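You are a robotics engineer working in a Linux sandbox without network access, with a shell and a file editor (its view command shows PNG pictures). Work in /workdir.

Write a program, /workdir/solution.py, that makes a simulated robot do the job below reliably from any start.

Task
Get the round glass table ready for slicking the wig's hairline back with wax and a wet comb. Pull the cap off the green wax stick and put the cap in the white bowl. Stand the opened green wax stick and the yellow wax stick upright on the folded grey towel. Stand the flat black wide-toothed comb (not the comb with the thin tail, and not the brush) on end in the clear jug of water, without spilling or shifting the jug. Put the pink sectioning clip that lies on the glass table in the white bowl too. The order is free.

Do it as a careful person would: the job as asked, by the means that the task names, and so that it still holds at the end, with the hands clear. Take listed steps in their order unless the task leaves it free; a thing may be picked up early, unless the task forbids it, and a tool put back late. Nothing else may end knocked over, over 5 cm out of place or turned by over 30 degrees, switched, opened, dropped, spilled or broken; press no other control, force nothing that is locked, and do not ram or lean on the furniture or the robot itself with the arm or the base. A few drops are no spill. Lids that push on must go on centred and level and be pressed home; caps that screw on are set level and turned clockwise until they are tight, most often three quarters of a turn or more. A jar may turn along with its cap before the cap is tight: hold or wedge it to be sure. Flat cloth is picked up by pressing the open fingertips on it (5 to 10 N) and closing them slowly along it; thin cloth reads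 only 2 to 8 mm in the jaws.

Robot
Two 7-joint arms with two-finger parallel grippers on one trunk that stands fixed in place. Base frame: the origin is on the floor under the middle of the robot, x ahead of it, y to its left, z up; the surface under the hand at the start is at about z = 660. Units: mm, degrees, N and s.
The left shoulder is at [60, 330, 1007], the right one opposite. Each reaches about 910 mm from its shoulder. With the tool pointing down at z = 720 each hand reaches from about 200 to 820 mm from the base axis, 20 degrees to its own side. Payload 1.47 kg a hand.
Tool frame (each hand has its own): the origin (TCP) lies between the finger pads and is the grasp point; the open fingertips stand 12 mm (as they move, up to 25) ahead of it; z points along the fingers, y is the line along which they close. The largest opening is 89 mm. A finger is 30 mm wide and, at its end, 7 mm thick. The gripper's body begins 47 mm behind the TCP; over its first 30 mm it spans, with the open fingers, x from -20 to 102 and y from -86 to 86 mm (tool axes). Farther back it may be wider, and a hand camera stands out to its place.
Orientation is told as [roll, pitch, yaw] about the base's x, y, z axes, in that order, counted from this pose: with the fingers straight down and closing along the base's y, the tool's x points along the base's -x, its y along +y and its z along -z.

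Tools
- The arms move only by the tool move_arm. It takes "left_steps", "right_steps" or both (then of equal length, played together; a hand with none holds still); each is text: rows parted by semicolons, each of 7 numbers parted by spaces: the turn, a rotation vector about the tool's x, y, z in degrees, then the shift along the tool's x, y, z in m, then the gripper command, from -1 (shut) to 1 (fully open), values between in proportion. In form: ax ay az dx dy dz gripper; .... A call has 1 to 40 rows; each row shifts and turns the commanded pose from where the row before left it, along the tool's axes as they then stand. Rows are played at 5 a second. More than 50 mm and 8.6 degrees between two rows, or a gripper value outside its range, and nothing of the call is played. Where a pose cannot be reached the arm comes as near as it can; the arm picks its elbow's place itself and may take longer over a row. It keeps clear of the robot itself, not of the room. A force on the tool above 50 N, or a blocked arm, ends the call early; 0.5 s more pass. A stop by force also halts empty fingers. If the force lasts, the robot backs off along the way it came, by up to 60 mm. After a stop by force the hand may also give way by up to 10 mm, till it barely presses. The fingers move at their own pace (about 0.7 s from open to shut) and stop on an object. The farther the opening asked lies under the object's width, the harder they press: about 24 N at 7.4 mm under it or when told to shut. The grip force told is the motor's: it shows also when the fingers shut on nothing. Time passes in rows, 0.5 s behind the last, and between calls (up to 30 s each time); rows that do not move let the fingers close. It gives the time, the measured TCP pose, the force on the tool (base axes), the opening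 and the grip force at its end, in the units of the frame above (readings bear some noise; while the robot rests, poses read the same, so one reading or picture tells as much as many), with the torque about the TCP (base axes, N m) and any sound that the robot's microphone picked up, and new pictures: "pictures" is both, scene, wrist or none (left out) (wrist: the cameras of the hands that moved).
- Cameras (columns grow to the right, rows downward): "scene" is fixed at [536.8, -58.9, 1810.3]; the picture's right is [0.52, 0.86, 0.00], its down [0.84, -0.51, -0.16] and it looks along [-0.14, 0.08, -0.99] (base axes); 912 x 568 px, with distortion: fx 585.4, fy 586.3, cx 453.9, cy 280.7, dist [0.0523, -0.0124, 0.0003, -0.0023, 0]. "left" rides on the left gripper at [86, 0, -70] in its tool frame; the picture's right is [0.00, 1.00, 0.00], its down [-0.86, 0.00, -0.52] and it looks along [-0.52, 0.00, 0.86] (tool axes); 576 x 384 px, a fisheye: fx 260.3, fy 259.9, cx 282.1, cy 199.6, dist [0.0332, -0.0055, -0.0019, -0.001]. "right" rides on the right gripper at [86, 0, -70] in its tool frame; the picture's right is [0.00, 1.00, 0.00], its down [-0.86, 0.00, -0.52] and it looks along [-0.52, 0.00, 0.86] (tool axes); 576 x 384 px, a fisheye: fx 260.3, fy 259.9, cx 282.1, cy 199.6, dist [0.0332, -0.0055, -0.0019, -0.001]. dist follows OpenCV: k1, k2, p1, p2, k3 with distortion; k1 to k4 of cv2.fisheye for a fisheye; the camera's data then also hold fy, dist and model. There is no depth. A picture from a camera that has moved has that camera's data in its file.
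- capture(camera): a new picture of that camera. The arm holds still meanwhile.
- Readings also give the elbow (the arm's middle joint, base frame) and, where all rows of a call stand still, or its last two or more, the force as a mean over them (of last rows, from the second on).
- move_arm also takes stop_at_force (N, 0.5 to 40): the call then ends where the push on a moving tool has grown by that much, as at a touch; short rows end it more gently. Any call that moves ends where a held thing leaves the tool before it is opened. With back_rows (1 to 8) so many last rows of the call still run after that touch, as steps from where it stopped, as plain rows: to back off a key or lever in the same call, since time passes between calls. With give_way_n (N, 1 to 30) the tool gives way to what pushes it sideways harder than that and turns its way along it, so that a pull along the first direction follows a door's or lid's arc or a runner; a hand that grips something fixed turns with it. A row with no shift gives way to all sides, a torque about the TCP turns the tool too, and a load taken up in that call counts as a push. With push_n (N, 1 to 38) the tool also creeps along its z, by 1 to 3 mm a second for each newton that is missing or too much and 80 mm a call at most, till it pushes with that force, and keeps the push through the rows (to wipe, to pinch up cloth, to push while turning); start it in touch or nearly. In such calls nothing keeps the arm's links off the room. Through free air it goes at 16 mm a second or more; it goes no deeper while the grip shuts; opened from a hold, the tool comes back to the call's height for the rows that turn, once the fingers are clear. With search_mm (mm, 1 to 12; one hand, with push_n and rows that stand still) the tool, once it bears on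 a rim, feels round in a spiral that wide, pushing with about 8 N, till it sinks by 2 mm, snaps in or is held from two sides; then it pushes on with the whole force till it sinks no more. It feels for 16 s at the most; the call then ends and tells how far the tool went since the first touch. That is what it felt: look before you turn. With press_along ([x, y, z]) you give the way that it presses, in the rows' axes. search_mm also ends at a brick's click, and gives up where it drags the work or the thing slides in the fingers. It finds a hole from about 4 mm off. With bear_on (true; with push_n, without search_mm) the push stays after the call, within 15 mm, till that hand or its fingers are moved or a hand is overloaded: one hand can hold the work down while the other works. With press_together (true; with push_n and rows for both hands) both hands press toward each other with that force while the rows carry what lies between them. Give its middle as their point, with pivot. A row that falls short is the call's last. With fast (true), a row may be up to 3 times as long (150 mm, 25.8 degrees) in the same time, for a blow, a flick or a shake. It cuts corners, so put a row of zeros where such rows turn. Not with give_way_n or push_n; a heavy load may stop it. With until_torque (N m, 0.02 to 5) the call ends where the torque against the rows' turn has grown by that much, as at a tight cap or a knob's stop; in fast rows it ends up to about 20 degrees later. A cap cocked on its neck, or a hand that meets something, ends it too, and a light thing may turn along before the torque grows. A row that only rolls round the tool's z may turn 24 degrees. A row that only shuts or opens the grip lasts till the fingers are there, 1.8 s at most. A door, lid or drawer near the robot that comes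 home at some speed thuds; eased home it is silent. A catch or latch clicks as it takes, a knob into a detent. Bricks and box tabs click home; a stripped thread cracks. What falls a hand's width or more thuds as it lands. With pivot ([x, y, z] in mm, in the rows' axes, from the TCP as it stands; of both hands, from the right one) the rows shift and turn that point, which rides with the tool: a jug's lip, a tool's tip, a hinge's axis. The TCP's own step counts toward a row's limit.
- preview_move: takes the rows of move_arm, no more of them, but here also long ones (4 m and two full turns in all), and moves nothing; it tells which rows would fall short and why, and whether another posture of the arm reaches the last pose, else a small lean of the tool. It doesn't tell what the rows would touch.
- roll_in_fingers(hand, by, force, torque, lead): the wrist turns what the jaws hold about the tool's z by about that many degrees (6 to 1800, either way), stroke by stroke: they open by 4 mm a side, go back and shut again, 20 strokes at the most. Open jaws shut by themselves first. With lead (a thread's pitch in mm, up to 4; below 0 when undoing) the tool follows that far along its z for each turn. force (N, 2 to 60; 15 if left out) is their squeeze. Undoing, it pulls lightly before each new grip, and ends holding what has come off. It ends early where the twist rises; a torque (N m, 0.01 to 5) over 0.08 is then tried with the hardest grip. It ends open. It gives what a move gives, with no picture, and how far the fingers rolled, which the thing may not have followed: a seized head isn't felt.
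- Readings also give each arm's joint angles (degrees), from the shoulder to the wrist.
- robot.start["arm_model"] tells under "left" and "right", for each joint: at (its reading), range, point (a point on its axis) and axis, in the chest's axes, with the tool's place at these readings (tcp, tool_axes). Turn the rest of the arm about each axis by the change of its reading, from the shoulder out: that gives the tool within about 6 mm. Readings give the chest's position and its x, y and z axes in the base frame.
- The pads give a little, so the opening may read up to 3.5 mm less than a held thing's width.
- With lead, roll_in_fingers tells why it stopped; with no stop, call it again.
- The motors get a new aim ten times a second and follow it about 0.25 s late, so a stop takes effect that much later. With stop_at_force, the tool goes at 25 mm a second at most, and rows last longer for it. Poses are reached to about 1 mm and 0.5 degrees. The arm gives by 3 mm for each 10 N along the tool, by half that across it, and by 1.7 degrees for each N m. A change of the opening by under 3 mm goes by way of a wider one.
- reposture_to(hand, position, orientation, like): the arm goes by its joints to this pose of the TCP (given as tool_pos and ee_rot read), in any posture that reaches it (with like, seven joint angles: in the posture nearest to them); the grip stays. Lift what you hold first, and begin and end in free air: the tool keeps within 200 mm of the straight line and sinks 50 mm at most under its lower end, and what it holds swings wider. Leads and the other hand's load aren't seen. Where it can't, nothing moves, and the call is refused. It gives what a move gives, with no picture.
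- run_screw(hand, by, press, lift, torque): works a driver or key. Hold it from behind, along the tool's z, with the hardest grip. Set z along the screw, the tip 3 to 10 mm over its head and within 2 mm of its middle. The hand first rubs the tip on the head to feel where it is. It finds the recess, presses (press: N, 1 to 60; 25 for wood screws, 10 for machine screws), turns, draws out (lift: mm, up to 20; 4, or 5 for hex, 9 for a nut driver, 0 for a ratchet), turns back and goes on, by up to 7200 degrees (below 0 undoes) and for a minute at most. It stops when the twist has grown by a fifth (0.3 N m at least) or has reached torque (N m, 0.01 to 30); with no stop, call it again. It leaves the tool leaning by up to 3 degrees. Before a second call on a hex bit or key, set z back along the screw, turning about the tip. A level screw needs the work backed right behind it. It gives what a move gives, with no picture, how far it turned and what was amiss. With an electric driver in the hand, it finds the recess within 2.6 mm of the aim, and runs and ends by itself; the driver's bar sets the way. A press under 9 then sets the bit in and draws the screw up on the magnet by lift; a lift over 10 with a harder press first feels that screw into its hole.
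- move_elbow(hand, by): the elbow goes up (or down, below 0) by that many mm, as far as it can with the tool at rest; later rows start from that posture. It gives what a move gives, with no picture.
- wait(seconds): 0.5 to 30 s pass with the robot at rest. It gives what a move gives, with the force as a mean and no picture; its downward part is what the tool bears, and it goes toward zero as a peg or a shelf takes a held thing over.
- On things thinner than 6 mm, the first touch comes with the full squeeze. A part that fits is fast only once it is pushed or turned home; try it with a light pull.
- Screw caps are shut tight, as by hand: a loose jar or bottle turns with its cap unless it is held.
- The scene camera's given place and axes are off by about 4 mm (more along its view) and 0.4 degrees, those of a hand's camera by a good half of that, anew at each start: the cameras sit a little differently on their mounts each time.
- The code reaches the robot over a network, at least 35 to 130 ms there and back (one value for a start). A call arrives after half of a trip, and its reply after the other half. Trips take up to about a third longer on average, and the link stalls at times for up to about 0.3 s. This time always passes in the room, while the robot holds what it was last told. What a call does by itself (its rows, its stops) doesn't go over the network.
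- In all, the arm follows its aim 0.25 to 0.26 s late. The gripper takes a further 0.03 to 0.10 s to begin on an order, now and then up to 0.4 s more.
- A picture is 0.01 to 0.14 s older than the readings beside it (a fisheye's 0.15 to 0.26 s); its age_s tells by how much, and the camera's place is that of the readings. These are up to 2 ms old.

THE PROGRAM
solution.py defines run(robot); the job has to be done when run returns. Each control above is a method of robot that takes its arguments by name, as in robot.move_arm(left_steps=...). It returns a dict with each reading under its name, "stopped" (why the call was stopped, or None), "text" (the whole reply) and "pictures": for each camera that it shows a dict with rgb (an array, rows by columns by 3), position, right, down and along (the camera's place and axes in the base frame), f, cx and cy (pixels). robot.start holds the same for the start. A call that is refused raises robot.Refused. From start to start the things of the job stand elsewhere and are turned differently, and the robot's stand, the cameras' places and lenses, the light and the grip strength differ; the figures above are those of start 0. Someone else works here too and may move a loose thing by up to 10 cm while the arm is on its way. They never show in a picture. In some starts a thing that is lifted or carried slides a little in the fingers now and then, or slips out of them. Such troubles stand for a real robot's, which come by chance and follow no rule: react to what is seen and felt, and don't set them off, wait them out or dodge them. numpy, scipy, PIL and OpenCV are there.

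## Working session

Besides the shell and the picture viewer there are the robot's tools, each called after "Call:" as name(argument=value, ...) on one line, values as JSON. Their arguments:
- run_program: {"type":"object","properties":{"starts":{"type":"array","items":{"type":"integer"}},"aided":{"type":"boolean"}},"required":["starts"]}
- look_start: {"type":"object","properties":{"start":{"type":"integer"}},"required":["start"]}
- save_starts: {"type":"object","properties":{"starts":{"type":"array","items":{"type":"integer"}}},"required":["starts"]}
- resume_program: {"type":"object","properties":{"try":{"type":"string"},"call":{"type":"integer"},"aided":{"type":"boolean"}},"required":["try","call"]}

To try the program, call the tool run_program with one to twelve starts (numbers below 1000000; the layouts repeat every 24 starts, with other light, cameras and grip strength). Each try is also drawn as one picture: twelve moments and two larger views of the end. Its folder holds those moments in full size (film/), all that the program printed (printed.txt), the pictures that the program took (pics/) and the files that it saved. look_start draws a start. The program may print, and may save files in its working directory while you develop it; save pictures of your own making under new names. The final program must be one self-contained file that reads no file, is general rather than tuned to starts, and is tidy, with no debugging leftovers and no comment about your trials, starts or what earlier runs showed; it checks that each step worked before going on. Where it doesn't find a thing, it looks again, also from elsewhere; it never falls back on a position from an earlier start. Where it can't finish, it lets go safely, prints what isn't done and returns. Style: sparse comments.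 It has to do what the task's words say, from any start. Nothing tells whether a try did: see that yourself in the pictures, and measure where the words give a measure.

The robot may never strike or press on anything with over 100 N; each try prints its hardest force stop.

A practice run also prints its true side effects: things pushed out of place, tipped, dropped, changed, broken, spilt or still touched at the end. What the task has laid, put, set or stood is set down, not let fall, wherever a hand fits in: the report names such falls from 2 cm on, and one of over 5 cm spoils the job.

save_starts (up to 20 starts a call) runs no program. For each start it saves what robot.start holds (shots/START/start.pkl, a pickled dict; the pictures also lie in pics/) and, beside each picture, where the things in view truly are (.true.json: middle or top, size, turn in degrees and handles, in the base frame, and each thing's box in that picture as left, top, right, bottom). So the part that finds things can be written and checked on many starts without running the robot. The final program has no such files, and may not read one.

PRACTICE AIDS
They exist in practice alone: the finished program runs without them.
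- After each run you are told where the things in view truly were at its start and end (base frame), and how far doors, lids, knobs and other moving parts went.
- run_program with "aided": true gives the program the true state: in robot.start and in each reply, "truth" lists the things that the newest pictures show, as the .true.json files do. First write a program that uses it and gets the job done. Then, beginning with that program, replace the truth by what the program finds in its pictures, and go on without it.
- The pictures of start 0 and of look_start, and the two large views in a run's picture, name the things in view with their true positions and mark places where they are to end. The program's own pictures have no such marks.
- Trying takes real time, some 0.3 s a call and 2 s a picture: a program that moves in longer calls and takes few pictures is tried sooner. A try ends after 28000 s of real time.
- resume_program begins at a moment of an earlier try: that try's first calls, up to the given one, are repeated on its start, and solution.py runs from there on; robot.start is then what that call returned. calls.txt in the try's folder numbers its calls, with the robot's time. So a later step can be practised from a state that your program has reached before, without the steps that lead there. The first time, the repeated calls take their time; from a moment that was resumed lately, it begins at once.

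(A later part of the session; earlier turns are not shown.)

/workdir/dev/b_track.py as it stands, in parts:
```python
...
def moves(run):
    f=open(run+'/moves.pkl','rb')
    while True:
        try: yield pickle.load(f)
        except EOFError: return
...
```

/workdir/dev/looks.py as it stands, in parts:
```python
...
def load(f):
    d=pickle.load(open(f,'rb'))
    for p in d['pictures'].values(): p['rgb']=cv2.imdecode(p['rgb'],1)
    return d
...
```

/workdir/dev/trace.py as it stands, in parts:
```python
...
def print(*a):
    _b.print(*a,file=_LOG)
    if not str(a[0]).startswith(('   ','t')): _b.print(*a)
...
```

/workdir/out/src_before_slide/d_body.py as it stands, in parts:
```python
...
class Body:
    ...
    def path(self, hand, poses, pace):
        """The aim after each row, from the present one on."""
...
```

```bash
cd /workdir; cat src/a_geom.py src/b_arm.py
```

```text
"""Readies the glass table for slicking back a wig's hairline.

Units are mm and degrees in the base frame; poses are 4 x 4 matrices.
"""
from collections import Counter, namedtuple
from dataclasses import dataclass
from itertools import compress, product

import cv2
import numpy as np
from scipy import fft, ndimage
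from scipy.spatial.transform import Rotation

TABLE = 660.0
TOWEL_TOP = TABLE + 55
HANDS = ("left", "right")
OPEN = 88.8


# ---------------------------------------------------------------- geometry

def rz(angle):
    c, s = np.cos(np.radians(angle)), np.sin(np.radians(angle))
    o, z = np.ones_like(c), np.zeros_like(c)
    return np.stack([c, -s, z, s, c, z, z, z, o], -1).reshape(np.shape(angle) + (3, 3))


def ry(angle):
    c, s = np.cos(np.radians(angle)), np.sin(np.radians(angle))
    o, z = np.ones_like(c), np.zeros_like(c)
    return np.stack([c, z, s, z, o, z, -s, z, c], -1).reshape(np.shape(angle) + (3, 3))


def frame(origin=(0, 0, 0), axes=np.eye(3)):
    origin, axes = np.asarray(origin, float), np.asarray(axes, float)
    pose = np.zeros(np.broadcast_shapes(origin.shape[:-1], axes.shape[:-2]) + (4, 4))
    pose[..., :3, :3], pose[..., :3, 3], pose[..., 3, 3] = axes, origin, 1
    return pose


def carried(pose, points):
    return np.asarray(points, float) @ np.swapaxes(pose[..., :3, :3], -1, -2) + pose[..., None, :3, 3]


def raised(pose, height):
    pose = pose.copy()
    pose[..., 2, 3] += height
    return pose


def backed(pose, distance):
    return pose @ frame((0, 0, -distance))


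def pointing(heading, tilt):
    """Tool axes with the fingers tilted from straight down toward the heading, the camera's side."""
    return rz(heading) @ ry(-tilt) @ np.diag([1.0, -1, -1])


def heading_of(vector):
    return np.degrees(np.arctan2(vector[..., 1], vector[..., 0]))


def wrap(angle):
    return (angle + 180) % 360 - 180


def turn(a, b):
    return Rotation.from_matrix(b[..., :3, :3] @ np.swapaxes(a[..., :3, :3], -1, -2)).as_rotvec()


def apart(a, b):
    return (np.linalg.norm(b[..., :3, 3] - a[..., :3, 3], axis=-1),
            np.degrees(np.linalg.norm(turn(a, b), axis=-1)))


def between(a, b, shares):
    spin, shift = turn(a, b), b[..., :3, 3] - a[..., :3, 3]
    return [frame(a[..., :3, 3] + s * shift, Rotation.from_rotvec(s * spin).as_matrix() @ a[..., :3, :3])
            for s in shares]


def hinge(excess, unit):
    return (np.maximum(excess, 0) / unit) ** 2


# ---------------------------------------------------------------- arm model

UPPER_ARM, FOREARM, WRIST = np.array([[52.5, 0, 293], [-77.5, 0, 342.5], [-76, 0, 97]])
HAND_LENGTH = 149.8
TOOL_ZERO = np.diag([-1.0, 1, -1])
FINGER_BALLS = 12


def fingertip(gap):
    return np.sqrt(55 ** 2 - (gap / 2 - 8.9) ** 2) - 30


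def hand_balls(gap):
    """Balls (x, y, z, radius) that cover the hand in the tool frame, the fingers first."""
    tip, y = fingertip(gap), gap / 2
    sides = (-1, 1)
    balls = [(x, s * (y + 3), tip - back, 9) for s in sides for x in (-8, 8) for back in (8, 24)]
    balls += [(0, s * (y + 9), tip - 44, 16) for s in sides]
    balls += [(0, s * (0.76 * y + 38), tip - 62 - 0.3 * y, 15) for s in sides]
    balls += [(0, s * b, z, r) for s in sides for b, z, r in ((28, -68, 27), (13, -115, 38))]
    balls += [(-38, 0, -90, 22), (-38, 0, -115, 22), (88, 0, -72, 25), (60, 0, -108, 16),
              (0, 0, -160, 44), (0, 0, -205, 46), (0, 0, -250, 50)]
    return np.array(balls, float)


def placed(pose, balls):
    centres = carried(pose, balls[..., :3])
    return np.concatenate([centres, np.broadcast_to(balls[..., 3:], centres.shape[:-1] + (1,))], -1)


class Arm:
    def __init__(self, hand, start):
        model = start["arm_model"][hand]
        self.sense = np.sign(model["axis"][0][2])
        self.shoulder = np.add(model["point"][0], start["chest position"])
        self.low, self.high = np.array(model["range"]).T

    def chain(self, q):
        axes = [rz(self.sense * q[..., 0])]
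        for j in range(1, 7):
            axes.append(axes[-1] @ (ry(q[..., j]) if j % 2 else rz(self.sense * q[..., j])))
        elbow = self.shoulder + axes[2] @ UPPER_ARM
        wrist = elbow + axes[3] @ FOREARM
        tcp = wrist + axes[5] @ WRIST + axes[6][..., 2] * HAND_LENGTH
        return axes, elbow, wrist, frame(tcp, axes[6] * [-1, -1, 1])

    def tool(self, q):
        return self.chain(q)[3]

    def postures(self, pose):
        """All joint solutions for a pose, sampled along the last joint."""
        q7 = np.arange(-168.0, 169, 8)
        hand = pose[:3, :3] @ rz(180 - self.sense * q7)
        span = pose[:3, 3] - pose[:3, 2] * HAND_LENGTH - hand @ WRIST - self.shoulder
        a, b = np.linalg.norm(UPPER_ARM), np.linalg.norm(FOREARM)
        straight = np.arctan2(UPPER_ARM[0], UPPER_ARM[2]) - np.arctan2(FOREARM[0], FOREARM[2])
        found = []
        with np.errstate(invalid="ignore"):
            q4 = np.degrees(straight + np.arccos(((span ** 2).sum(-1) - a * a - b * b) / (2 * a * b)))
            at_elbow = ry(-q4) @ UPPER_ARM + FOREARM
            at_hand = np.einsum("nji,nj->ni", hand, span)
            for wrist_side, shoulder_side in product((1, -1), repeat=2):
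                bend = np.arccos(at_elbow[:, 2] / np.hypot(at_hand[:, 0], at_hand[:, 2]))
                q6 = wrap(np.degrees(wrist_side * bend - np.arctan2(at_hand[:, 0], at_hand[:, 2])))
                q5 = wrap(heading_of(at_elbow) - heading_of(np.einsum("nij,nj->ni", ry(q6), at_hand)))
                upper = hand @ ry(-q6) @ rz(-q5) @ ry(-q4)
                q1 = heading_of(shoulder_side * upper[:, :, 2])
                q2 = shoulder_side * np.degrees(np.arccos(upper[:, 2, 2]))
                q3 = heading_of(shoulder_side * upper[:, 2] * [-1, 1, 0])
                found.append(np.stack([self.sense * q1, q2, self.sense * q3, q4, self.sense * q5, q6, q7], -1))
            q = np.concatenate(found)
            return q[((q > self.low + 10) & (q < self.high - 10)).all(1)]

    def elbow(self, q):
        return self.chain(q)[1]

    def jacobian(self, q):
        axes, elbow, wrist, tool = self.chain(q)
        tcp = tool[:, :3, 3]
        spins = np.stack([r[..., 1] if j % 2 else self.sense * r[..., 2] for j, r in enumerate(axes)], 1)
        levers = np.stack([tcp - p for p in [self.shoulder] * 3 + [elbow, wrist, wrist, tcp]], 1)
        return np.concatenate([np.cross(spins, levers), 200 * spins], -1), tool

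    def track(self, q, pose):
        """The least joint motion that brings the tool to a nearby pose."""
        for _ in range(2):
            jacobian, tool = self.jacobian(q)
            error = np.concatenate([pose[:, :3, 3] - tool[:, :3, 3], 200 * turn(tool, pose)], -1)
            square = np.swapaxes(jacobian, 1, 2) @ jacobian + 100 * np.eye(6)
            q = q + np.degrees(jacobian @ np.linalg.solve(square, error[..., None]))[..., 0]
        return q

    def balls(self, q, gap):
        axes, elbow, wrist, tool = self.chain(q)
        along, across = axes[3][..., 2], axes[5][..., 1]
        links = [(wrist + s * 30 * across, 48) for s in (-1, 1)]
        links += [(wrist - d * along, 60) for d in (80, 160, 240)]
        links += [(elbow, 75), ((elbow + self.shoulder) / 2, 65)]
        links = np.stack([np.concatenate([p, np.full(p.shape[:-1] + (1,), r)], -1) for p, r in links], -2)
        return np.concatenate([placed(tool, hand_balls(gap)), links], -2)

    def strain(self, q):
        """The cost of postures near a joint's end or a singularity, with a low elbow or much twisted."""
        margin = np.minimum(q - self.low, self.high - q)
        margin[:, 3] = np.minimum(2 * margin[:, 3], 2 * (q[:, 3] - 28))
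        jacobian, _ = self.jacobian(q)
        agility = np.sqrt(np.abs(np.linalg.eigvalsh(np.swapaxes(jacobian, 1, 2) @ jacobian)[:, 0]))
        return (hinge(35 - margin, 18).sum(-1) + 100 * (margin.min(-1) < 7) + hinge(28 - agility, 7)
                + hinge(1080 - self.elbow(q)[:, 2], 120) + hinge(np.abs(q[:, [0, 2, 4]]) - 50, 110).sum(-1))


# ---------------------------------------------------------------- things and free room

# Each thing's long axis in its own frame, its radius round that axis and its height above it.
SHAPES = {
    "green": ((0, 0, 23), (0, 0, 100), 25, 24),
    "yellow": ((0, 0, 23), (0, 0, 92), 24, 23),
    "cap": ((0, 0, 12), (0, 0, 22), 26, 25),
    "clip": ((-48, 0, 8), (48, 0, 8), 9, 14),
    "comb": ((-85, 0, 0), (85, 0, 0), 24, 16),
    "bowl": ((0, 0, 0), (0, 0, 50), 66, 7),
    "jug": ((0, 0, 0), (0, 0, 100), 76, 15),
    "bottle": ((0, 0, 0), (0, 0, 150), 32, 30),
}
BOWL_FLARE = 0.42
TOWEL_HALF = (119, 88)
PLATE_HALF, PLATE_TOP = (152, 452), 741
WORK_SPACE = 1000


def load_balls(name):
    a, b, radius, _ = SHAPES[name]
    return np.c_[np.linspace(a, b, 4), np.full(4, radius)]


class Room:
    """Upright blocks with rounded corners, and the balls of the other arm."""

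    def __init__(self, things, arms, other_arm):
        blocks = {"table": (0, 0, 0, 3000, 3000, 0, TABLE), "plate": (0, 0, 0, *PLATE_HALF, 6, PLATE_TOP),
                  "mast": (-115, 0, 0, 0, 0, 30, 3000)}
        for hand, arm in arms.items():
            blocks[hand] = (*arm.shoulder[:2], 0, 0, 0, 65, arm.shoulder[2] + 60)
        for name, pose in things.items():
            if name == "towel":
                blocks[name] = (*pose[:2, 3], heading_of(pose[:, 0]), *TOWEL_HALF, 0, TOWEL_TOP + 2)
            else:
                a, b = carried(pose, SHAPES[name][:2])
                radius, height = SHAPES[name][2:]
                blocks[name] = (*(a + b)[:2] / 2, heading_of(b - a), np.hypot(*(b - a)[:2]) / 2, 0,
                                radius, max(a[2], b[2]) + height)
        self.names = np.array(list(blocks))
        self.blocks = np.array(list(blocks.values()), np.float32).T
        self.flare = np.float32(BOWL_FLARE) * (self.names == "bowl")
        self.other_arm = other_arm

    def distances(self, balls):
        x, y, heading, half_x, half_y, radius, top = self.blocks
        balls = balls.astype(np.float32)[..., None]
        dx, dy = balls[..., 0, :] - x, balls[..., 1, :] - y
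        c, s = np.cos(np.radians(heading)), np.sin(np.radians(heading))
        u, v = np.abs(c * dx + s * dy) - half_x, np.abs(c * dy - s * dx) - half_y
        above, size = balls[..., 2, :] - top, balls[..., 3, :]
        side = np.hypot(np.maximum(u, 0), np.maximum(v, 0)) - radius - self.flare * np.minimum(above + size / 2, 0)
        return np.hypot(np.maximum(side, 0), np.maximum(above, 0)) - size

    def clearance(self, balls, touching=()):
        """The least free space round a hand's or arm's balls; the fingers may meet what they are touching."""
        free = self.distances(balls)
        free[..., :FINGER_BALLS, np.isin(self.names, ("table", *touching))] = np.inf
        free[..., :FINGER_BALLS, self.names == "bowl"] += 12
        free[..., self.names == "table"] += 8
        if balls.shape[-2] > len(hand_balls(0)):
            free[..., -2:, np.isin(self.names, HANDS)] = np.inf
        in_space = WORK_SPACE - np.hypot(balls[..., 0], balls[..., 1]) - balls[..., 3]
        return np.min([free.min((-1, -2)), in_space.min(-1), self.from_other_arm(balls[..., FINGER_BALLS:, :])], 0)

    def from_other_arm(self, balls):
        other = self.other_arm[FINGER_BALLS:]
        square = (balls[..., :3] ** 2).sum(-1)[..., None] + (other[:, :3] ** 2).sum(-1)
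        distance = np.sqrt(np.maximum(square - 2 * balls[..., :3] @ other[:, :3].T, 0))
        return (distance - balls[..., 3:] - other[:, 3]).min((-1, -2))


def crowding(clearance):
    return hinge(30 - clearance, 10) + 3 * np.maximum(8 - clearance, 0) + 30 * (clearance < 0)


@dataclass
class Leg:
    """A straight stretch of the tool's way, for many candidates at once."""
    end: np.ndarray
    gap: float
    touching: tuple = ()
    load: np.ndarray = None
    steps: int = 3


def rate(arm, room, q, legs):
    """Plays legs from the postures q; gives each candidate's cost and last posture."""
    strain, cost = 0, 0
    for leg in legs:
        free = np.inf
        for pose in between(arm.tool(q), leg.end, np.arange(1, leg.steps + 1) / leg.steps):
            before, q = q, arm.track(q, pose)
            short = apart(arm.tool(q), pose)[0]
            strain = np.maximum(strain, arm.strain(q) + 100 * (short > 4)
                                + hinge(np.abs(q - before).max(-1) - 25, 10))
            free = np.minimum(free, room.clearance(arm.balls(q, leg.gap), leg.touching))
            if leg.load is not None:
                load = placed(pose, leg.load)
                free = np.minimum(free, np.minimum(room.distances(load).min((-1, -2)), room.from_other_arm(load)))
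        cost = cost + crowding(free)
    return cost + strain, q


def good_postures(arm, room, pose, gap, touching=(), count=3):
    """A few unlike postures that reach a pose with room to spare, as (cost, joints)."""
    q = arm.postures(pose)
    if not len(q):
        return []
    cost = arm.strain(q) + crowding(room.clearance(arm.balls(q, gap), touching))
    best = []
    for i in np.argsort(cost):
        if cost[i] < 60 and all(np.abs(q[i] - other).max() > 40 for _, other in best):
            best.append((cost[i], q[i]))
            if len(best) == count:
                break
    return best
```

```bash
cd /workdir; cat src/d_body.py; cat dev/build.sh dev/drop.sh dev/inject.py; ls dev
```

```text
# ---------------------------------------------------------------- moving the robot

HOME = np.array([-25.0, -50, 0, 145, 25, 68, 0])
RAISED = np.array([0.0, -35, 0, 115, 0, 85, 0])
CLUTTER_TOP = TABLE + 180
CARRYING_PACE = 22
STILL = [[0] * 6] * 2


class Mishap(Exception):
    """A step went wrong; the job looks again and goes on from what it finds."""


def other_hand(hand):
    return HANDS[hand == "left"]


class Body:
    def __init__(self, robot):
        self.robot, self.reading = robot, robot.start
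        self.arms = {hand: Arm(hand, robot.start) for hand in HANDS}
        self.aim = {hand: self.pose(hand) for hand in HANDS}
        self.opening = {hand: self.gap(hand) for hand in HANDS}

    def pose(self, hand):
        axes = Rotation.from_euler("xyz", self.reading[f"{hand}_ee_rot"], degrees=True).as_matrix()
        return frame(self.reading[f"{hand}_tool_pos"], axes @ TOOL_ZERO)

    def joints(self, hand):
        return np.array(self.reading[f"{hand}_joint angles"], float)

    def gap(self, hand):
        return self.reading[f"{hand}_finger_gap"]

    def balls(self, hand):
        return self.arms[hand].balls(self.joints(hand), self.gap(hand))

    def room(self, things, hand, other_joints=None):
        other = other_hand(hand)
        joints = self.joints(other) if other_joints is None else other_joints
        return Room(things, self.arms, self.arms[other].balls(joints, self.gap(other)))

    def path(self, hand, poses, pace):
        """The aim after each row, from the present one on."""
        path = [self.aim[hand]]
        for pose in poses:
            distance, angle = apart(path[-1], pose)
            count = int(max(1, np.ceil(max(distance, 4 * angle) / pace - 0.01)))
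            path += between(path[-1], pose, np.arange(1, count + 1) / count)

    def rows(self, hand, poses, pace):
        path = self.path(hand, poses, pace)
        changes = np.linalg.inv(path[:-1]) @ path[1:]
        return np.c_[Rotation.from_matrix(changes[:, :3, :3]).as_rotvec(degrees=True), changes[:, :3, 3] / 1000].tolist()

    def steps(self, hand, rows):
        grip = np.clip(2 * self.opening[hand] / OPEN - 1, -1, 1)
        return {f"{hand}_steps": "; ".join(" ".join(f"{value:.6f}" for value in (*row, grip)) for row in rows)}

    def can_follow(self, hand, *poses):
        """Previews the first rows as they will be played, and the whole way in longer ones."""
        first = self.rows(hand, poses, CARRYING_PACE)[:40]
        whole = next(rows for pace in (40, 60, 90, 140, 400) if len(rows := self.rows(hand, poses, pace)) <= 40)
        return not any("fall short" in self.robot.preview_move(**self.steps(hand, rows))["text"] for rows in (first, whole))

    def play(self, hand, rows, **options):
        self.reading = self.robot.move_arm(**self.steps(hand, rows), **options)
        return not self.reading["stopped"]

    def glide(self, hand, *poses, pace=30, **options):
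        """Moves straight from pose to pose; tells whether it got there unhindered."""
        rows = self.rows(hand, poses, pace) + ([] if options else STILL)
        free = all(self.play(hand, rows[first:first + 40], **options) for first in range(0, len(rows), 40))
        distance, angle = apart(self.pose(hand), poses[-1])
        arrived = free and distance < 6 and angle < 2.5
        self.aim[hand] = poses[-1] if arrived and "push_n" not in options else self.pose(hand)
        return arrived

    def follow(self, hand, *poses):
        """Glides in short stretches, for as long as the elbow goes where it was foreseen to."""
        arm, path = self.arms[hand], self.path(hand, poses, CARRYING_PACE)
        for stretch in np.array_split(path[1:], len(path) // 9 + 1):
            foreseen = self.joints(hand)[None]
            for pose in stretch:
                foreseen = arm.track(foreseen, pose[None])
            if not self.glide(hand, *stretch):
                return False
            if np.linalg.norm(arm.elbow(foreseen) - arm.elbow(self.joints(hand))) > 35:
                return False
        return True

    def feel(self, hand, pose, force=3):
        """Moves gently toward a pose; tells whether the hand touched something on the way."""
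        return not self.glide(hand, pose, pace=4, stop_at_force=force) and bool(self.reading["stopped"])

    def grip(self, hand, opening):
        self.opening[hand] = opening
        self.play(hand, STILL)
        return self.gap(hand)

    def route(self, hand, goal, things):
        """The roomiest of a few joint routes to a posture."""
        arm, room, start = self.arms[hand], self.room(things, hand), self.joints(hand)
        upright = [np.r_[q[0], RAISED[1], q[2], RAISED[3], q[4:]] for q in (start, goal)]
        rated = []
        for via in ([], [HOME], [RAISED], upright[:1], upright[1:], upright, [upright[0], RAISED, upright[1]]):
            stops = [start, *via, goal]
            balls = arm.balls(np.concatenate([np.linspace(a, b, 16) for a, b in zip(stops, stops[1:])]), OPEN)
            over_clutter = (balls[..., 2] - balls[..., 3]).min() - CLUTTER_TOP
            free = min(room.clearance(balls).min(), over_clutter)
            rated.append((crowding(free - 25) + 0.3 * len(via), stops))
        return min(rated, key=lambda route: route[0])[1]

    def swing(self, hand, goal, things):
        """Takes an empty hand to a posture by its joints, in stretches short enough to foresee."""
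        stops = self.route(hand, goal, things)
        for a, b in zip(stops, stops[1:]):
            count = int(np.ceil(np.abs(b - a).max() / 75)) if np.abs(b - a).max() > 6 else 0
            for joints in np.linspace(a, b, count + 1)[1:]:
                pose = self.arms[hand].tool(joints)
                try:
                    self.reading = self.robot.reposture_to(
                        hand=hand, position=pose[:3, 3].tolist(), like=joints.tolist(),
                        orientation=Rotation.from_matrix(pose[:3, :3] @ TOOL_ZERO).as_euler("xyz", True).tolist())
                except self.robot.Refused:
                    continue
                self.aim[hand] = self.pose(hand)
                if self.reading["stopped"]:
                    raise Mishap(f"the {hand} arm was stopped on its way")
        if apart(self.pose(hand), self.arms[hand].tool(goal))[0] > 80:
            raise Mishap(f"the {hand} arm did not get to its posture")
#!/bin/bash
# usage: build.sh stub|dev|final
cd /workdir
case $1 in
 stub) F="src/a_geom.py src/b_arm.py src/d_body.py src/e_plan.py dev/stub.py src/g_job.py dev/trace.py";;
 dev) F="src/a_geom.py src/b_arm.py src/d_body.py src/e_plan.py src/f_see.py src/f_comb.py src/f_eyes.py src/g_job.py dev/truth.py dev/trace.py dev/trace_eyes.py";;
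 final) F="src/a_geom.py src/b_arm.py src/d_body.py src/e_plan.py src/f_see.py src/f_comb.py src/f_eyes.py src/g_job.py";;
esac
python - $F <<'P'
import sys
open('solution.py','w').write('\n\n\n'.join(open(f).read().strip('\n') for f in sys.argv[1:])+'\n')
P
python -c "import ast;ast.parse(open('solution.py').read())" && wc -l solution.py
#!/bin/bash
cd /workdir; dev/build.sh dev >/dev/null; sed "s/__DROPS__/$1/; s/__SEED__/${2:-0}/" dev/inject.py >> solution.py; wc -l solution.py
# ---------------------------------------------------------------- DEV: drops on purpose
_DROPS=__DROPS__
def _inject():
    carry=Job.carry;done=Counter()
    def carry2(s,name,hand,*poses):
        if name in _DROPS and done[name]<(2 if name in FLAT else 1) and len(poses)==2:
            done[name]+=1;b=s.body
            rng=np.random.default_rng(int(abs(sum(b.robot.start['left_tool_pos']))*10)+len(name)+17*done[name]+__SEED__)
            rows=b.rows(hand,poses,22)[:40];k=min(int(7+rng.exponential(7)),len(rows)-1) if name in FLAT else int(rng.integers(2,len(rows)))
            s.eyes.expect(name,None)
            if name in STICKS:
                k=min(k,28);rows=rows[:k]+[[0,(7 if b.aim[hand][2,2]<-.8 else -7)*np.sign(b.aim[hand][2,0]+.01),0,0,0,0]]*5+STILL;k+=7
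            a=b.steps(hand,rows[:k])[hand+'_steps'];b.opening[hand]=OPEN;c=b.steps(hand,(rows[k:k+3]+STILL)[:40-k])[hand+'_steps']
            b.reading=b.robot.move_arm(**{hand+'_steps':a+'; '+c});b.aim[hand]=b.pose(hand)
            print('DROP',name,k,len(rows),b.pose(hand)[:3,3].round())
            raise Mishap(f"the {name} slipped out of the fingers")
        return carry(s,name,hand,*poses)
    Job.carry=carry2
_inject()
am.py
b_73.py
b_75.py
b_80.py
b_97.py
b_bad.py
b_beside.py
b_beside2.py
b_beside3.py
b_close.py
b_comb.py
b_err.py
b_grad.py
b_jug.py
b_jug2.py
b_land.py
b_lying.py
b_moved.py
b_near.py
b_order.py
b_plan.py
b_plate.py
b_q6.py
b_rib.py
b_search.py
b_shade.py
b_sing.py
b_slips.py
b_survey.py
b_track.py
bench.py
build.sh
cam.py
drop.sh
force_slide.py
inject.py
jugdata.py
kin0.py
knuck.py
layouts.py
layouts_db.py
layplot.py
looks.py
m1.py
mont.py
movefit.py
plantest.py
show.py
show2.py
stage.py
stats.py
stub.py
t.py
trace.py
trace_eyes.py
truth.py
```

```bash
cd /workdir; cut -c1-220 runs/029_start149/log.txt | tail -90
```

```text
      comb: comb q0.75 s0.83 v1.0 e4.7 -> kept ERR 9
   look58 left comb - t553 cpu129 shift [ 1. -2.  0.]
      comb: comb q0.78 s0.69 v0.8 e5.3 -> kept ERR 9
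   look59 left comb - t555 cpu129 shift [ 1. -2.  0.]
      comb: comb q0.77 s0.60 v0.7 e5.8 -> kept ERR 9
Looking again: the fingertips did not touch where they should.
   look60 survey t569 cpu130 shift [ 1. -2.  0.]
      towel: towel q0.67 s0.74 v0.7 e8.1 -> kept ERR 4
      bowl: bowl q0.56 s0.59 v0.3 e9.7 -> kept ERR 2
      jug: jug q0.89 s1.00 v2.1 e6.2 -> kept ERR 3
      bottle: bottle q0.69 s0.89 v1.0 e8.1 -> kept ERR 5
      yellow: yellow q0.78 s0.81 v1.4 e6.6 -> kept ERR 1
      green: green q0.77 s0.84 v1.4 e6.0 -> kept ERR 2
      cap: cap q0.85 s0.88 v1.6 e5.8 -> kept
      clip: clip q0.86 s0.90 v0.7 e6.0 -> at [429.  15. 701.] ERR 4
      comb: comb q0.68 s1.00 v1.9 e4.7 -> kept ERR 9
t569 STEP comb left cost 14.6 jug
   look61 left comb - t581 cpu134 shift [ 1. -2.  0.]
      comb: comb q0.62 s1.00 v0.9 e4.0 -> kept ERR 9
   look62 left comb - t583 cpu134 shift [ 1. -2.  0.]
      comb: comb q0.63 s1.00 v0.7 e4.0 -> at [603. 281. 718.] ERR 2
   look63 left comb - t585 cpu135 shift [ 1. -2.  0.]
      comb: comb q0.73 s1.00 v0.9 e4.0 -> at [604. 279. 718.] ERR 0
Looking again: the fingertips did not touch where they should.
   look64 survey t598 cpu135 shift [ 1. -2.  0.]
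      towel: towel q0.66 s0.74 v0.7 e8.2 -> kept ERR 4
      bowl: bowl q0.56 s0.60 v0.2 e9.8 -> kept ERR 2
      jug: jug q0.89 s1.00 v2.2 e6.2 -> kept ERR 3
      bottle: bottle q0.69 s0.89 v1.0 e8.1 -> kept ERR 5
      yellow: yellow q0.77 s0.81 v1.4 e6.4 -> kept ERR 1
      green: green q0.77 s0.84 v1.4 e6.0 -> kept ERR 2
      cap: cap q0.85 s0.87 v1.6 e5.9 -> kept
      clip: clip q0.86 s0.90 v0.7 e6.0 -> kept ERR 4
      comb: comb q0.71 s1.00 v1.9 e6.0 -> kept ERR 0
t598 STEP comb left cost 6.1 jug
   look65 left comb - t609 cpu139 shift [ 1. -2.  0.]
      comb: comb q0.75 s1.00 v1.1 e3.4 -> at [603. 278. 718.] ERR 1
   look66 left comb - t611 cpu140 shift [ 1. -2.  0.]
      comb: comb q0.72 s0.85 v1.0 e4.1 -> kept ERR 1
   look67 left comb - t613 cpu140 shift [ 1. -2.  0.]
      comb: comb q0.64 s0.74 v0.7 e4.7 -> kept ERR 1
   t618 l [646. 252. 734.] gap 50.2 touch 
Looking again: the fingertips did not touch where they should.
   look68 survey t627 cpu141 shift [ 1. -2.  0.]
      towel: towel q0.67 s0.73 v0.7 e8.2 -> kept ERR 4
      bowl: bowl q0.57 s0.59 v0.3 e9.6 -> kept ERR 2
      jug: jug q0.89 s1.00 v2.2 e6.2 -> kept ERR 3
      bottle: bottle q0.68 s0.89 v1.0 e8.2 -> kept ERR 5
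      yellow: yellow q0.77 s0.81 v1.4 e6.5 -> kept ERR 1
      green: green q0.78 s0.84 v1.4 e6.1 -> kept ERR 2
      cap: cap q0.85 s0.87 v1.7 e5.8 -> kept
      clip: clip q0.86 s0.90 v0.7 e6.0 -> kept ERR 4
      comb: comb q0.72 s1.00 v2.0 e4.7 -> kept ERR 1
t627 STEP comb left cost 10.1 jug
   look69 left comb - t638 cpu145 shift [ 1. -2.  0.]
      comb: comb q0.73 s1.00 v1.1 e3.7 -> kept ERR 1
   look70 left comb - t640 cpu145 shift [ 1. -2.  0.]
      comb: comb q0.72 s1.00 v1.2 e3.4 -> kept ERR 1
   look71 left comb - t642 cpu146 shift [ 1. -2.  0.]
      comb: comb q0.71 s1.00 v1.1 e3.4 -> kept ERR 1
Looking again: the fingertips did not touch where they should.
   look72 survey t655 cpu146 shift [ 1. -2.  0.]
      towel: towel q0.64 s0.73 v0.6 e8.2 -> kept ERR 4
      bowl: bowl q0.54 s0.59 v0.2 e10.1 -> kept ERR 2
      jug: jug q0.89 s1.00 v2.2 e6.2 -> kept ERR 3
      bottle: bottle q0.70 s0.89 v1.0 e8.0 -> at [403. 554. 660.] ERR 5
      yellow: yellow q0.77 s0.81 v1.3 e6.5 -> kept ERR 1
      green: green q0.77 s0.84 v1.3 e6.1 -> kept ERR 2
      cap: cap q0.85 s0.87 v1.6 e5.9 -> kept
      clip: clip q0.86 s0.90 v0.7 e6.0 -> kept ERR 4
      comb: comb q0.68 s1.00 v1.8 e6.0 -> kept ERR 1
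t655 STEP comb left cost 15.8 jug
   look73 left comb - t667 cpu151 shift [ 1. -2.  0.]
      comb: comb q0.75 s0.73 v0.8 e5.4 -> kept ERR 1
   look74 left comb - t669 cpu151 shift [ 1. -2.  0.]
      comb: comb q0.78 s0.59 v0.7 e6.0 -> kept ERR 1
   look75 left comb - t671 cpu151 shift [ 1. -2.  0.]
      comb: comb q0.64 s0.53 v0.5 e6.3 -> kept ERR 1
Looking again: the fingertips did not touch where they should.
   look76 survey t685 cpu152 shift [ 1. -2.  0.]
      towel: towel q0.66 s0.73 v0.7 e8.2 -> kept ERR 4
      bowl: bowl q0.55 s0.60 v0.2 e9.7 -> kept ERR 2
      jug: jug q0.88 s1.00 v2.1 e6.2 -> kept ERR 3
      bottle: bottle q0.70 s0.89 v1.0 e8.1 -> kept ERR 5
      yellow: yellow q0.77 s0.81 v1.3 e6.5 -> kept ERR 1
      green: green q0.77 s0.84 v1.4 e6.0 -> kept ERR 2
      cap: cap q0.85 s0.87 v1.6 e5.9 -> kept
      clip: clip q0.86 s0.90 v0.7 e6.0 -> kept ERR 4
      comb: comb q0.70 s1.00 v2.0 e4.7 -> kept ERR 1
Not done: the comb does not stand in the jug.
```

```bash
cd /workdir; grep -n -E "STEP|DROP|Looking|touch|grip|gap" runs/029_start149/log.txt | cut -c1-200 | tail -70; cat dev/trace.py
```

```text
15:t10 STEP cap left cost 1.4 bowl
22:   t58 l [559.   6. 823.] gap 48.8  ['heard: pop']
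26:   t81 l [411.  40. 699.] gap 48.8 touch 
37:t93 STEP yellow right cost 0.0 towel
46:   t129 r [524. 263. 796.] gap 45.8 touch 
57:t141 STEP green right cost 3.3 towel
66:   t182 r [473. 366. 794.] gap 45.1 touch 
77:t194 STEP clip right cost 1.4 bowl
84:   t217 r [696.  -2. 688.] gap 41.4 touch 
85:DROP clip 10 19 [523.   1. 818.]
86:Looking again: the clip slipped out of the fingers.
97:t229 STEP clip right cost 0.7 bowl
104:   t254 r [544.  -5. 684.] gap 42.4 touch 
105:DROP clip 23 38 [452.   2. 815.]
106:Looking again: the clip slipped out of the fingers.
117:t270 STEP clip left cost 1.1 bowl
124:   t293 l [529.  20. 686.] gap 42.5 touch 
127:   t308 l [440.  17. 739.] gap 13.2 touch 
138:t319 STEP comb left cost 2.2 jug
145:   t339 l [295. 332. 687.] gap 50.2 touch 
146:DROP comb 10 40 [293. 331. 965.]
147:Looking again: the comb slipped out of the fingers.
158:t347 STEP comb left cost 2.3 jug
165:   t373 l [313. 316. 687.] gap 49.9 touch 
166:DROP comb 23 37 [626. 283. 997.]
167:Looking again: the comb slipped out of the fingers.
178:t384 STEP comb left cost 0.6 jug
185:Looking again: the fingertips did not touch where they should.
196:t419 STEP comb left cost 1.1 jug
203:Looking again: the fingertips did not touch where they should.
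214:t450 STEP comb left cost 5.4 jug
221:Looking again: the fingertips did not touch where they should.
232:t478 STEP comb left cost 5.9 jug
239:Looking again: the fingertips did not touch where they should.
250:t509 STEP comb left cost 5.9 jug
257:Looking again: the fingertips did not touch where they should.
268:t540 STEP comb left cost 11.8 jug
275:Looking again: the fingertips did not touch where they should.
286:t569 STEP comb left cost 14.6 jug
293:Looking again: the fingertips did not touch where they should.
304:t598 STEP comb left cost 6.1 jug
311:   t618 l [646. 252. 734.] gap 50.2 touch 
312:Looking again: the fingertips did not touch where they should.
323:t627 STEP comb left cost 10.1 jug
330:Looking again: the fingertips did not touch where they should.
341:t655 STEP comb left cost 15.8 jug
348:Looking again: the fingertips did not touch where they should.
# ---------------------------------------------------------------- DEV: tracing
import builtins as _b, pickle as _pk2
_LOG=open('log.txt','w',buffering=1); _MOVES=open('moves.pkl','wb',buffering=0)
def print(*a):
    _b.print(*a,file=_LOG)
    if not str(a[0]).startswith(('   ','t')): _b.print(*a)
def _trace():
    play,ns,sw,gl,cf=Body.play,Job.next_step,Body.swing,Body.glide,Body.can_follow
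    def play2(s,hand,rows,**o):
        ok=play(s,hand,rows,**o);r=s.reading
        extra=[l[-110:] for l in r['text'].split('\n') if 'heard' in l or 'reach' in l]
        st=(r['stopped'] or '')
        if not ok or extra: print('   t%.0f %s %s gap %.1f %s %s'%(r['time'],hand[0],np.round(r[hand+'_tool_pos']),s.gap(hand),'touch' if 'as much as was asked' in st else st[:150],extra or ''))
        return ok
    def gl2(s,hand,*poses,**o):
        q,aim=s.joints(hand),s.aim[hand];ok=gl(s,hand,*poses,**o)
        _pk2.dump((hand,q,aim,poses,o,s.joints(hand),ok),_MOVES)
        return ok
    def cf2(s,hand,*poses):
        ok=cf(s,hand,*poses)
        if not ok: print('   cannot follow',hand,s.joints(hand).round());_pk2.dump((hand,s.joints(hand),s.aim[hand],poses,'preview',None,ok),_MOVES)
        return ok
    def ns2(s):
        n,p=ns(s)
        if n: print('t%.0f STEP %s %s cost %.1f %s'%(s.body.reading['time'],n,p.hand,p.cost,'slide%d'%p.press.spread if p.slide is not None else p.home))
        return n,p
    def sw2(s,hand,goal,things):
        sw(s,hand,goal,things)
        if np.abs(s.joints(hand)-goal).max()>12: print('   swing off',hand,goal.round(),s.joints(hand).round())
    Body.play,Job.next_step,Body.swing,Body.glide,Body.can_follow=play2,ns2,sw2,gl2,cf2
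_trace()
```

```bash
cd /workdir; grep -n -E "STEP|DROP|Looking|touch|grip|gap|bowl:" runs/029_start151/log.txt | cut -c1-200 | tail -90
```

```text
3:      bowl: ANY bowl q0.67 s0.98 v1.0 e7.0 -> at [ 322. -121.  660.] ERR 6
8:      bowl: bowl q0.74 s0.99 v1.4 e6.9 -> at [ 326. -122.  660.] ERR 6
15:t8 STEP cap left cost 2.2 bowl
22:   t60 l [510. -97. 823.] gap 48.4  ['heard: pop']
24:      bowl: bowl q0.69 s0.92 v0.8 e4.4 -> at [ 328. -132.  660.] ERR 7
25:   t90 l [ 332. -138.  698.] gap 48.4 touch 
28:      bowl: bowl q0.71 s0.75 v0.9 e8.4 -> kept ERR 7
36:t102 STEP yellow right cost 0.4 towel
45:   t140 r [409. 212. 795.] gap 45.4 touch 
48:      bowl: bowl q0.72 s0.74 v1.0 e8.1 -> kept ERR 7
56:t149 STEP green left cost 0.3 towel
65:   t187 l [515. 234. 795.] gap 45.1 touch 
68:      bowl: bowl q0.73 s0.74 v1.0 e8.0 -> kept ERR 7
76:t198 STEP clip left cost 0.7 bowl
83:   t220 l [ 526. -237.  686.] gap 41.6 touch 
84:DROP clip 10 20 [ 404. -185.  813.]
85:Looking again: the clip slipped out of the fingers.
88:      bowl: bowl q0.72 s0.75 v1.0 e8.2 -> kept ERR 7
96:t233 STEP clip left cost 0.4 bowl
103:   t257 l [ 461. -159.  684.] gap 41.8 touch 
104:DROP clip 8 33 [ 423. -156.  795.]
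105:Looking again: the clip slipped out of the fingers.
108:      bowl: bowl q0.72 s0.74 v1.0 e8.1 -> kept ERR 7
116:t269 STEP clip left cost 0.4 bowl
123:   t292 l [ 427. -188.  684.] gap 42.1 touch 
125:      bowl: bowl q0.73 s0.70 v0.6 e7.9 -> kept ERR 7
126:   t314 l [ 299. -140.  719.] gap 13.6 touch 
129:      bowl: bowl q0.66 s0.58 v0.5 e9.9 -> kept ERR 23
137:t326 STEP comb right cost 9.8 slide66
144:Looking again: the comb is not where it was.
147:      bowl: bowl q0.67 s0.58 v0.6 e10.0 -> kept ERR 23
155:t362 STEP comb left cost 4.3 jug
158:Looking again: something is in the way to the comb.
161:      bowl: bowl q0.67 s0.58 v0.6 e10.0 -> kept ERR 23
169:t383 STEP comb right cost 6.6 jug
176:   t403 r [241.  28. 683.] gap 50.4 touch 
177:DROP comb 10 40 [303.  13. 880.]
178:Looking again: the comb slipped out of the fingers.
181:      bowl: bowl q0.66 s0.58 v0.5 e9.9 -> kept ERR 23
189:t414 STEP comb left cost 10.4 slide66
196:   t446 l [209.  17. 688.] gap 65.9 touch 
199:      bowl: bowl q0.67 s0.58 v0.6 e9.9 -> kept ERR 23
207:t458 STEP comb right cost 0.9 jug
214:   t479 r [289. -14. 685.] gap 50.1 touch 
215:DROP comb 8 32 [287. -15. 918.]
216:Looking again: the comb slipped out of the fingers.
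219:      bowl: bowl q0.66 s0.58 v0.5 e9.6 -> kept ERR 23
227:t487 STEP comb right cost 0.9 jug
234:   t514 r [279. -24. 685.] gap 49.5 touch 
237:   t539 r [614.  -3. 824.] gap 24.7 touch 
240:      bowl: bowl q0.65 s0.58 v0.5 e9.9 -> kept ERR 23
```

```bash
cd /workdir; grep -n -E "STEP|DROP|Looking|touch|grip|gap|comb:" runs/029_start154/log.txt | cut -c1-200 | tail -110
```

```text
14:      comb: ANY comb q0.73 s1.00 v2.0 e4.5 -> at [419. 301. 663.] ERR 3
15:t10 STEP cap left cost 1.7 bowl
22:   t67 l [ 467. -111.  823.] gap 48.7  ['heard: pop']
25:   t94 l [324. -18. 698.] gap 48.7 touch 
35:      comb: comb q0.73 s1.00 v2.1 e4.5 -> at [419. 301. 663.] ERR 3
36:t106 STEP yellow right cost 0.0 towel
45:   t146 r [604.  98. 795.] gap 45.2 touch 
55:      comb: comb q0.74 s1.00 v2.1 e4.5 -> kept ERR 3
56:t155 STEP green right cost 2.9 towel
65:   t201 r [656. 211. 793.] gap 45.1 touch 
75:      comb: comb q0.74 s1.00 v2.1 e4.5 -> kept ERR 3
76:t212 STEP clip left cost 0.4 bowl
83:   t238 l [553. -62. 684.] gap 41.9 touch 
84:DROP clip 17 35 [422. -47. 810.]
85:Looking again: the clip slipped out of the fingers.
95:      comb: comb q0.74 s1.00 v2.1 e4.5 -> at [420. 302. 663.] ERR 3
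96:t253 STEP clip left cost 1.1 bowl
103:   t279 l [444.  -8. 688.] gap 41.6 touch 
104:DROP clip 9 22 [381. -17. 809.]
105:Looking again: the clip slipped out of the fingers.
115:      comb: comb q0.75 s1.00 v2.1 e4.5 -> kept ERR 3
116:t291 STEP comb left cost 1.7 jug
118:      comb: comb q0.73 s1.00 v1.3 e3.6 -> at [419. 299. 663.] ERR 1
120:      comb: comb q0.75 s0.76 v1.0 e4.8 -> kept ERR 1
122:      comb: comb q0.76 s0.73 v1.0 e4.8 -> kept ERR 1
123:   t327 l [380. 351. 685.] gap 49.4 touch 
124:DROP comb 17 36 [500. 204. 962.]
125:Looking again: the comb slipped out of the fingers.
135:      comb: ANY comb q0.74 s1.00 v2.0 e4.5 -> at [407. 309. 663.] ERR 3
136:t338 STEP comb left cost 1.0 jug
138:      comb: comb q0.76 s1.00 v1.3 e3.9 -> at [405. 310. 663.] ERR 3
140:      comb: comb q0.76 s1.00 v1.3 e3.4 -> at [405. 308. 663.] ERR 1
142:      comb: comb q0.73 s1.00 v1.2 e3.4 -> at [405. 309. 663.] ERR 2
143:   t380 l [368. 360. 683.] gap 49.6 touch 
144:DROP comb 9 37 [383. 343. 921.]
145:Looking again: the comb slipped out of the fingers.
155:      comb: ANY comb q0.66 s1.00 v2.0 e4.5 -> at [371. 341. 663.] ERR 1
156:t391 STEP comb left cost 5.6 jug
158:      comb: comb q0.72 s1.00 v1.1 e4.0 -> at [367. 341. 663.] ERR 3
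160:      comb: comb q0.73 s1.00 v0.9 e4.0 -> kept ERR 3
161:   t430 l [285. 389. 757.] gap 50.3 stopped in row 2 (left hand): the arm was blocked (arm near the robot's body); the commanded pose is now the measured one 
162:Looking again: stopped in row 2 (left hand): the arm was blocked (arm near the robot's body); the commanded pose is now the measured one.
172:      comb: comb q0.66 s1.00 v2.0 e4.4 -> kept ERR 3
173:t442 STEP comb left cost 7.5 jug
175:      comb: comb q0.68 s0.76 v0.8 e5.5 -> kept ERR 3
177:      comb: comb q0.68 s0.54 v0.7 e6.4 -> kept ERR 3
179:      comb: comb q0.82 s0.54 v0.8 e6.3 -> kept ERR 3
180:Looking again: the fingertips did not touch where they should.
190:      comb: comb q0.66 s1.00 v2.0 e4.5 -> kept ERR 3
191:t483 STEP clip left cost 12.8 slide0
198:   t520 l [401.  18. 699.] gap 0.0 touch 
208:      comb: comb q0.66 s1.00 v2.0 e4.5 -> kept ERR 3
209:t534 STEP clip right cost 11.4 bowl
216:   t562 r [404.  17. 688.] gap 41.5 touch 
219:   t584 r [341. -60. 751.] gap 12.0 touch 
229:      comb: comb q0.66 s1.00 v2.0 e4.5 -> kept ERR 3
230:t596 STEP comb left cost 11.0 jug
232:      comb: comb q0.70 s1.00 v1.1 e4.1 -> kept ERR 3
234:      comb: comb q0.74 s1.00 v1.1 e3.9 -> at [368. 342. 663.] ERR 3
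235:Looking again: something is in the way to the comb.
245:      comb: comb q0.66 s1.00 v2.0 e4.5 -> kept ERR 3
246:t627 STEP comb left cost 9.6 jug
248:      comb: comb q0.72 s1.00 v1.2 e3.7 -> at [371. 340. 663.] ERR 1
250:      comb: comb q0.77 s0.85 v1.2 e4.2 -> kept ERR 1
252:      comb: comb q0.75 s0.73 v1.0 e4.9 -> kept ERR 1
253:Looking again: the fingertips did not touch where they should.
263:      comb: comb q0.67 s1.00 v2.0 e4.5 -> kept ERR 1
264:t674 STEP comb left cost 10.6 jug
266:      comb: comb q0.75 s1.00 v1.3 e3.8 -> kept ERR 1
268:      comb: comb q0.73 s1.00 v1.2 e3.4 -> at [371. 340. 663.] ERR 1
270:      comb: comb q0.73 s1.00 v1.1 e3.4 -> at [370. 341. 663.] ERR 1
271:   t700 l [323. 359. 681.] gap 50.0 touch 
272:Looking again: the fingertips did not touch where they should.
282:      comb: comb q0.66 s1.00 v2.0 e4.4 -> kept ERR 1
283:t714 STEP comb left cost 15.5 jug
285:      comb: comb q0.74 s1.00 v1.3 e3.9 -> kept ERR 1
287:      comb: comb q0.75 s1.00 v1.3 e3.4 -> at [370. 341. 663.] ERR 1
289:      comb: comb q0.76 s1.00 v1.3 e3.4 -> kept ERR 1
290:Looking again: the fingertips did not touch where they should.
300:      comb: comb q0.66 s1.00 v2.0 e4.5 -> kept ERR 1
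301:t753 STEP comb left cost 14.8 slide66
303:      comb: comb q0.65 s1.00 v1.1 e3.6 -> kept ERR 1
305:      comb: comb q0.65 s1.00 v1.1 e2.9 -> at [369. 341. 663.] ERR 1
307:      comb: comb q0.73 s1.00 v1.3 e2.8 -> at [368. 341. 663.] ERR 3
308:   t783 l [357. 325. 688.] gap 65.9 touch 
318:      comb: comb q0.65 s1.00 v2.0 e4.5 -> at [346. 314. 663.] ERR 1
319:t794 STEP comb left cost 8.3 jug
321:Looking again: the left arm did not get to its posture.
331:      comb: comb q0.65 s1.00 v1.9 e4.5 -> at [346. 314. 663.] ERR 1
332:t819 STEP comb left cost 9.3 jug
334:      comb: comb q0.66 s0.91 v0.9 e4.3 -> at [347. 312. 663.] ERR 3
336:      comb: comb q0.66 s0.69 v0.7 e5.3 -> kept ERR 3
337:Looking again: something is in the way to the comb.
347:      comb: comb q0.64 s1.00 v1.9 e4.5 -> kept ERR 3
```

```bash
cd /workdir; cat > /tmp/mv.py <<'E'
import pickle,sys,numpy as np
sys.path.insert(0,'dev')
f=open(sys.argv[1]+'/moves.pkl','rb');ms=[]
while 1:
    try: ms.append(pickle.load(f))
    except EOFError: break
np.set_printoptions(suppress=True,linewidth=200)
for i,m in enumerate(ms):
    hand,q,aim,poses,o,q2,ok=m
    if o!='preview' and o.get('stop_at_force')==3 and o.get('pace')==4:
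        print(i,hand,aim[:3,3].round(1),'->',poses[-1][:3,3].round(1),ok,'tilt',np.degrees(np.arccos(-aim[2,2])).round(),q2.round(), 'next aim', ms[i+1][2][:3,3].round(1) if i+1<len(ms) else None)
E
python /tmp/mv.py runs/029_start149; python /tmp/mv.py runs/029_start154; grep -n "move_arm" runs/029_start149/calls.txt | sed -n 150,165p | cut -c1-250; cat dev/b_plan.py | head -40
```

```text
47 right [696.4  -3.  694.4] -> [696.4  -3.  677.4] False tilt 20.0 [ 10.  64.  22.  78. -28.  24.  -1.] next aim [695.8  -2.2 687.8]
55 right [545.5  -6.6 690.7] -> [545.5  -6.6 673.7] False tilt 0.0 [33. 47.  1. 99. -1. 34. 15.] next aim [543.8  -5.1 684. ]
63 left [529.1  20.6 692.9] -> [529.1  20.6 675.9] False tilt 10.0 [ 30.  45.   1. 101.  14.  37.  64.] next aim [529.4  20.3 686.1]
76 left [294.  331.4 693.4] -> [294.  331.4 676.4] False tilt 20.0 [ 15.  14. -10. 162. -47.  20. -14.] next aim [294.7 331.7 686.7]
83 left [313.1 316.4 693.4] -> [313.1 316.4 676.4] False tilt 20.0 [ 49.  19. -34. 159. -10.  20. -33.] next aim [313.  316.4 686.8]
90 left [659.6 243.3 746.9] -> [659.6 243.3 729.9] True tilt 10.0 [  6.  50.   6.  81. -12.  58. -24.] next aim [659.6 243.3 729.9]
97 left [658.7 242.  746.9] -> [658.7 242.  729.9] True tilt 10.0 [ 41.  62. -46.  79.  38.  65. 129.] next aim [658.7 242.  729.9]
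104 left [673.2 229.  744.6] -> [673.2 229.  727.6] True tilt 0.0 [  8.  48.   1.  88.  -1.  44. -32.] next aim [673.2 229.  727.6]
111 left [653.7 248.8 746.9] -> [653.7 248.8 729.9] True tilt 10.0 [ -7.  52.  22.  82. -27.  60. -16.] next aim [653.7 248.8 729.9]
118 left [684.9 222.2 746.9] -> [684.9 222.2 729.9] True tilt 10.0 [ 32.  63. -35.  68.  29.  67. 138.] next aim [684.9 222.2 729.9]
125 left [664.8 239.4 744.6] -> [664.8 239.4 727.6] True tilt 0.0 [ 24.  48. -19.  91.  20.  44. 136.] next aim [664.8 239.4 727.6]
132 left [677.3 227.  746.9] -> [677.3 227.  729.9] True tilt 10.0 [  8.  55.   5.  73. -11.  61. -25.] next aim [677.3 227.  729.9]
139 left [645.7 252.9 746.9] -> [645.7 252.9 729.9] False tilt 10.0 [ 40.  56. -41.  85.  33.  60. 128.] next aim [646.4 252.2 733.5]
146 left [656.4 243.1 744.6] -> [656.4 243.1 727.6] True tilt 0.0 [-25.  54.  41.  92. -43.  51.  -9.] next aim [656.4 243.1 727.6]
153 left [673.4 227.5 744.6] -> [673.4 227.5 727.6] True tilt 0.0 [ 23.  49. -17.  88.  18.  46. 136.] next aim [673.4 227.5 727.6]
47 left [553.1 -62.  690.7] -> [553.1 -62.  673.7] False tilt 0.0 [ 19.  58.  26.  83. -31.  46.   7.] next aim [553.3 -62.3 683.9]
55 left [445.   -6.9 694.4] -> [445.   -6.9 677.4] False tilt 20.0 [  28.   37.   10.  119.   36.   24. -112.] next aim [444.3  -7.7 687.7]
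63 left [379.4 352.9 691.9] -> [379.4 352.9 674.9] False tilt 10.0 [ -30.   21.   27.  157.   38.   -0. -105.] next aim [380.3 351.3 685. ]
70 left [368.  360.4 689.6] -> [368.  360.4 672.6] False tilt 0.0 [ -0.  18.  -2. 159.  15.   3. 100.] next aim [368.  360.2 682.8]
81 left [292.3 384.3 689.6] -> [292.3 384.3 672.6] True tilt 0.0 [  68.  -63. -114.  162. -105.   57.   12.] next aim [292.3 384.3 672.6]
88 left [401.7  20.3 712.8] -> [401.7  20.3 682.8] False tilt 10.0 [ 27.  31.  16. 128. -43.  26. 115.] next aim [401.3  18.4 698.6]
98 right [404.7  15.  695. ] -> [404.7  15.  678. ] False tilt 30.0 [ 43.  49.  10.  93. -24.  67. -15.] next aim [404.1  17.2 688. ]
117 left [308.8 372.4 693.4] -> [308.8 372.4 676.4] True tilt 20.0 [ 10.  46. -43. 166. -60. -56.  -6.] next aim [308.8 372.4 676.4]
124 left [324.3 360.3 691.9] -> [324.3 360.3 674.9] False tilt 10.0 [ 82.  51. -67. 162. 110.  50.  63.] next aim [323.3 359.4 680.6]
131 left [312.6 369.1 689.6] -> [312.6 369.1 672.6] True tilt 0.0 [-60.  52.  62. 153.  87. -44.  49.] next aim [312.6 369.1 672.6]
138 left [355.9 324.7 694.6] -> [355.9 324.7 677.6] False tilt 10.0 [ -8.  17.   8. 156.  24.  14.  30.] next aim [357.1 325.2 688.1]
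325:325 502.5 s move_arm
328:328 508.8 s move_arm
332:332 514.7 s move_arm
337:337 521.8 s move_arm
339:339 523.8 s move_arm
341:341 525.9 s move_arm
343:343 527.3 s move_arm
344:344 529.3 s move_arm
345:345 530.8 s move_arm
346:346 534.1 s move_arm
349:349 539.5 s move_arm
353:353 545.3 s move_arm
358:358 550.8 s move_arm
360:360 552.9 s move_arm
362:362 555.0 s move_arm
364:364 556.5 s move_arm
exec(open('dev/bench.py').read())
def state(run,l=None):
    run='runs/'+run;K={};fl={}
    for f,t in tags(run):
        d=pickle.load(open(f,'rb'));K.update(true_things(d['truth'].values()))
        if l and l in f: break
    d=load(f);views_of(load(run+'/look00.pkl'),fl);vs=views_of(d,fl);BODY.reading=d
    return K,vs
if __name__=='__main__':
  for run,n in [('014_start61','green'),('014_start62','yellow')]:
    K,vs=state(run);K[n]=search(vs,n,K,ANYWHERE).pose
    for flip in (0,1):
        if flip: K[n]=K[n]@frame((0,0,101),ry(180))
        print(run,K[n][:3,3].round(),'top heading %.0f'%heading_of(K[n][:,2]))
        for hand,arm in BODY.arms.items():
            room=BODY.room(without(K,n),hand,HOME);o=grasps(n,K[n]);cost,index,q,hover=starts(arm,room,o,OPEN)
            print(' ',hand,{int(i):int(cost[index==i].min()) for i in set(index)})
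        print('  plan',plan_transfer(BODY,n,'towel',K).cost,plan_transfer(BODY,n,'table',K).cost)
```

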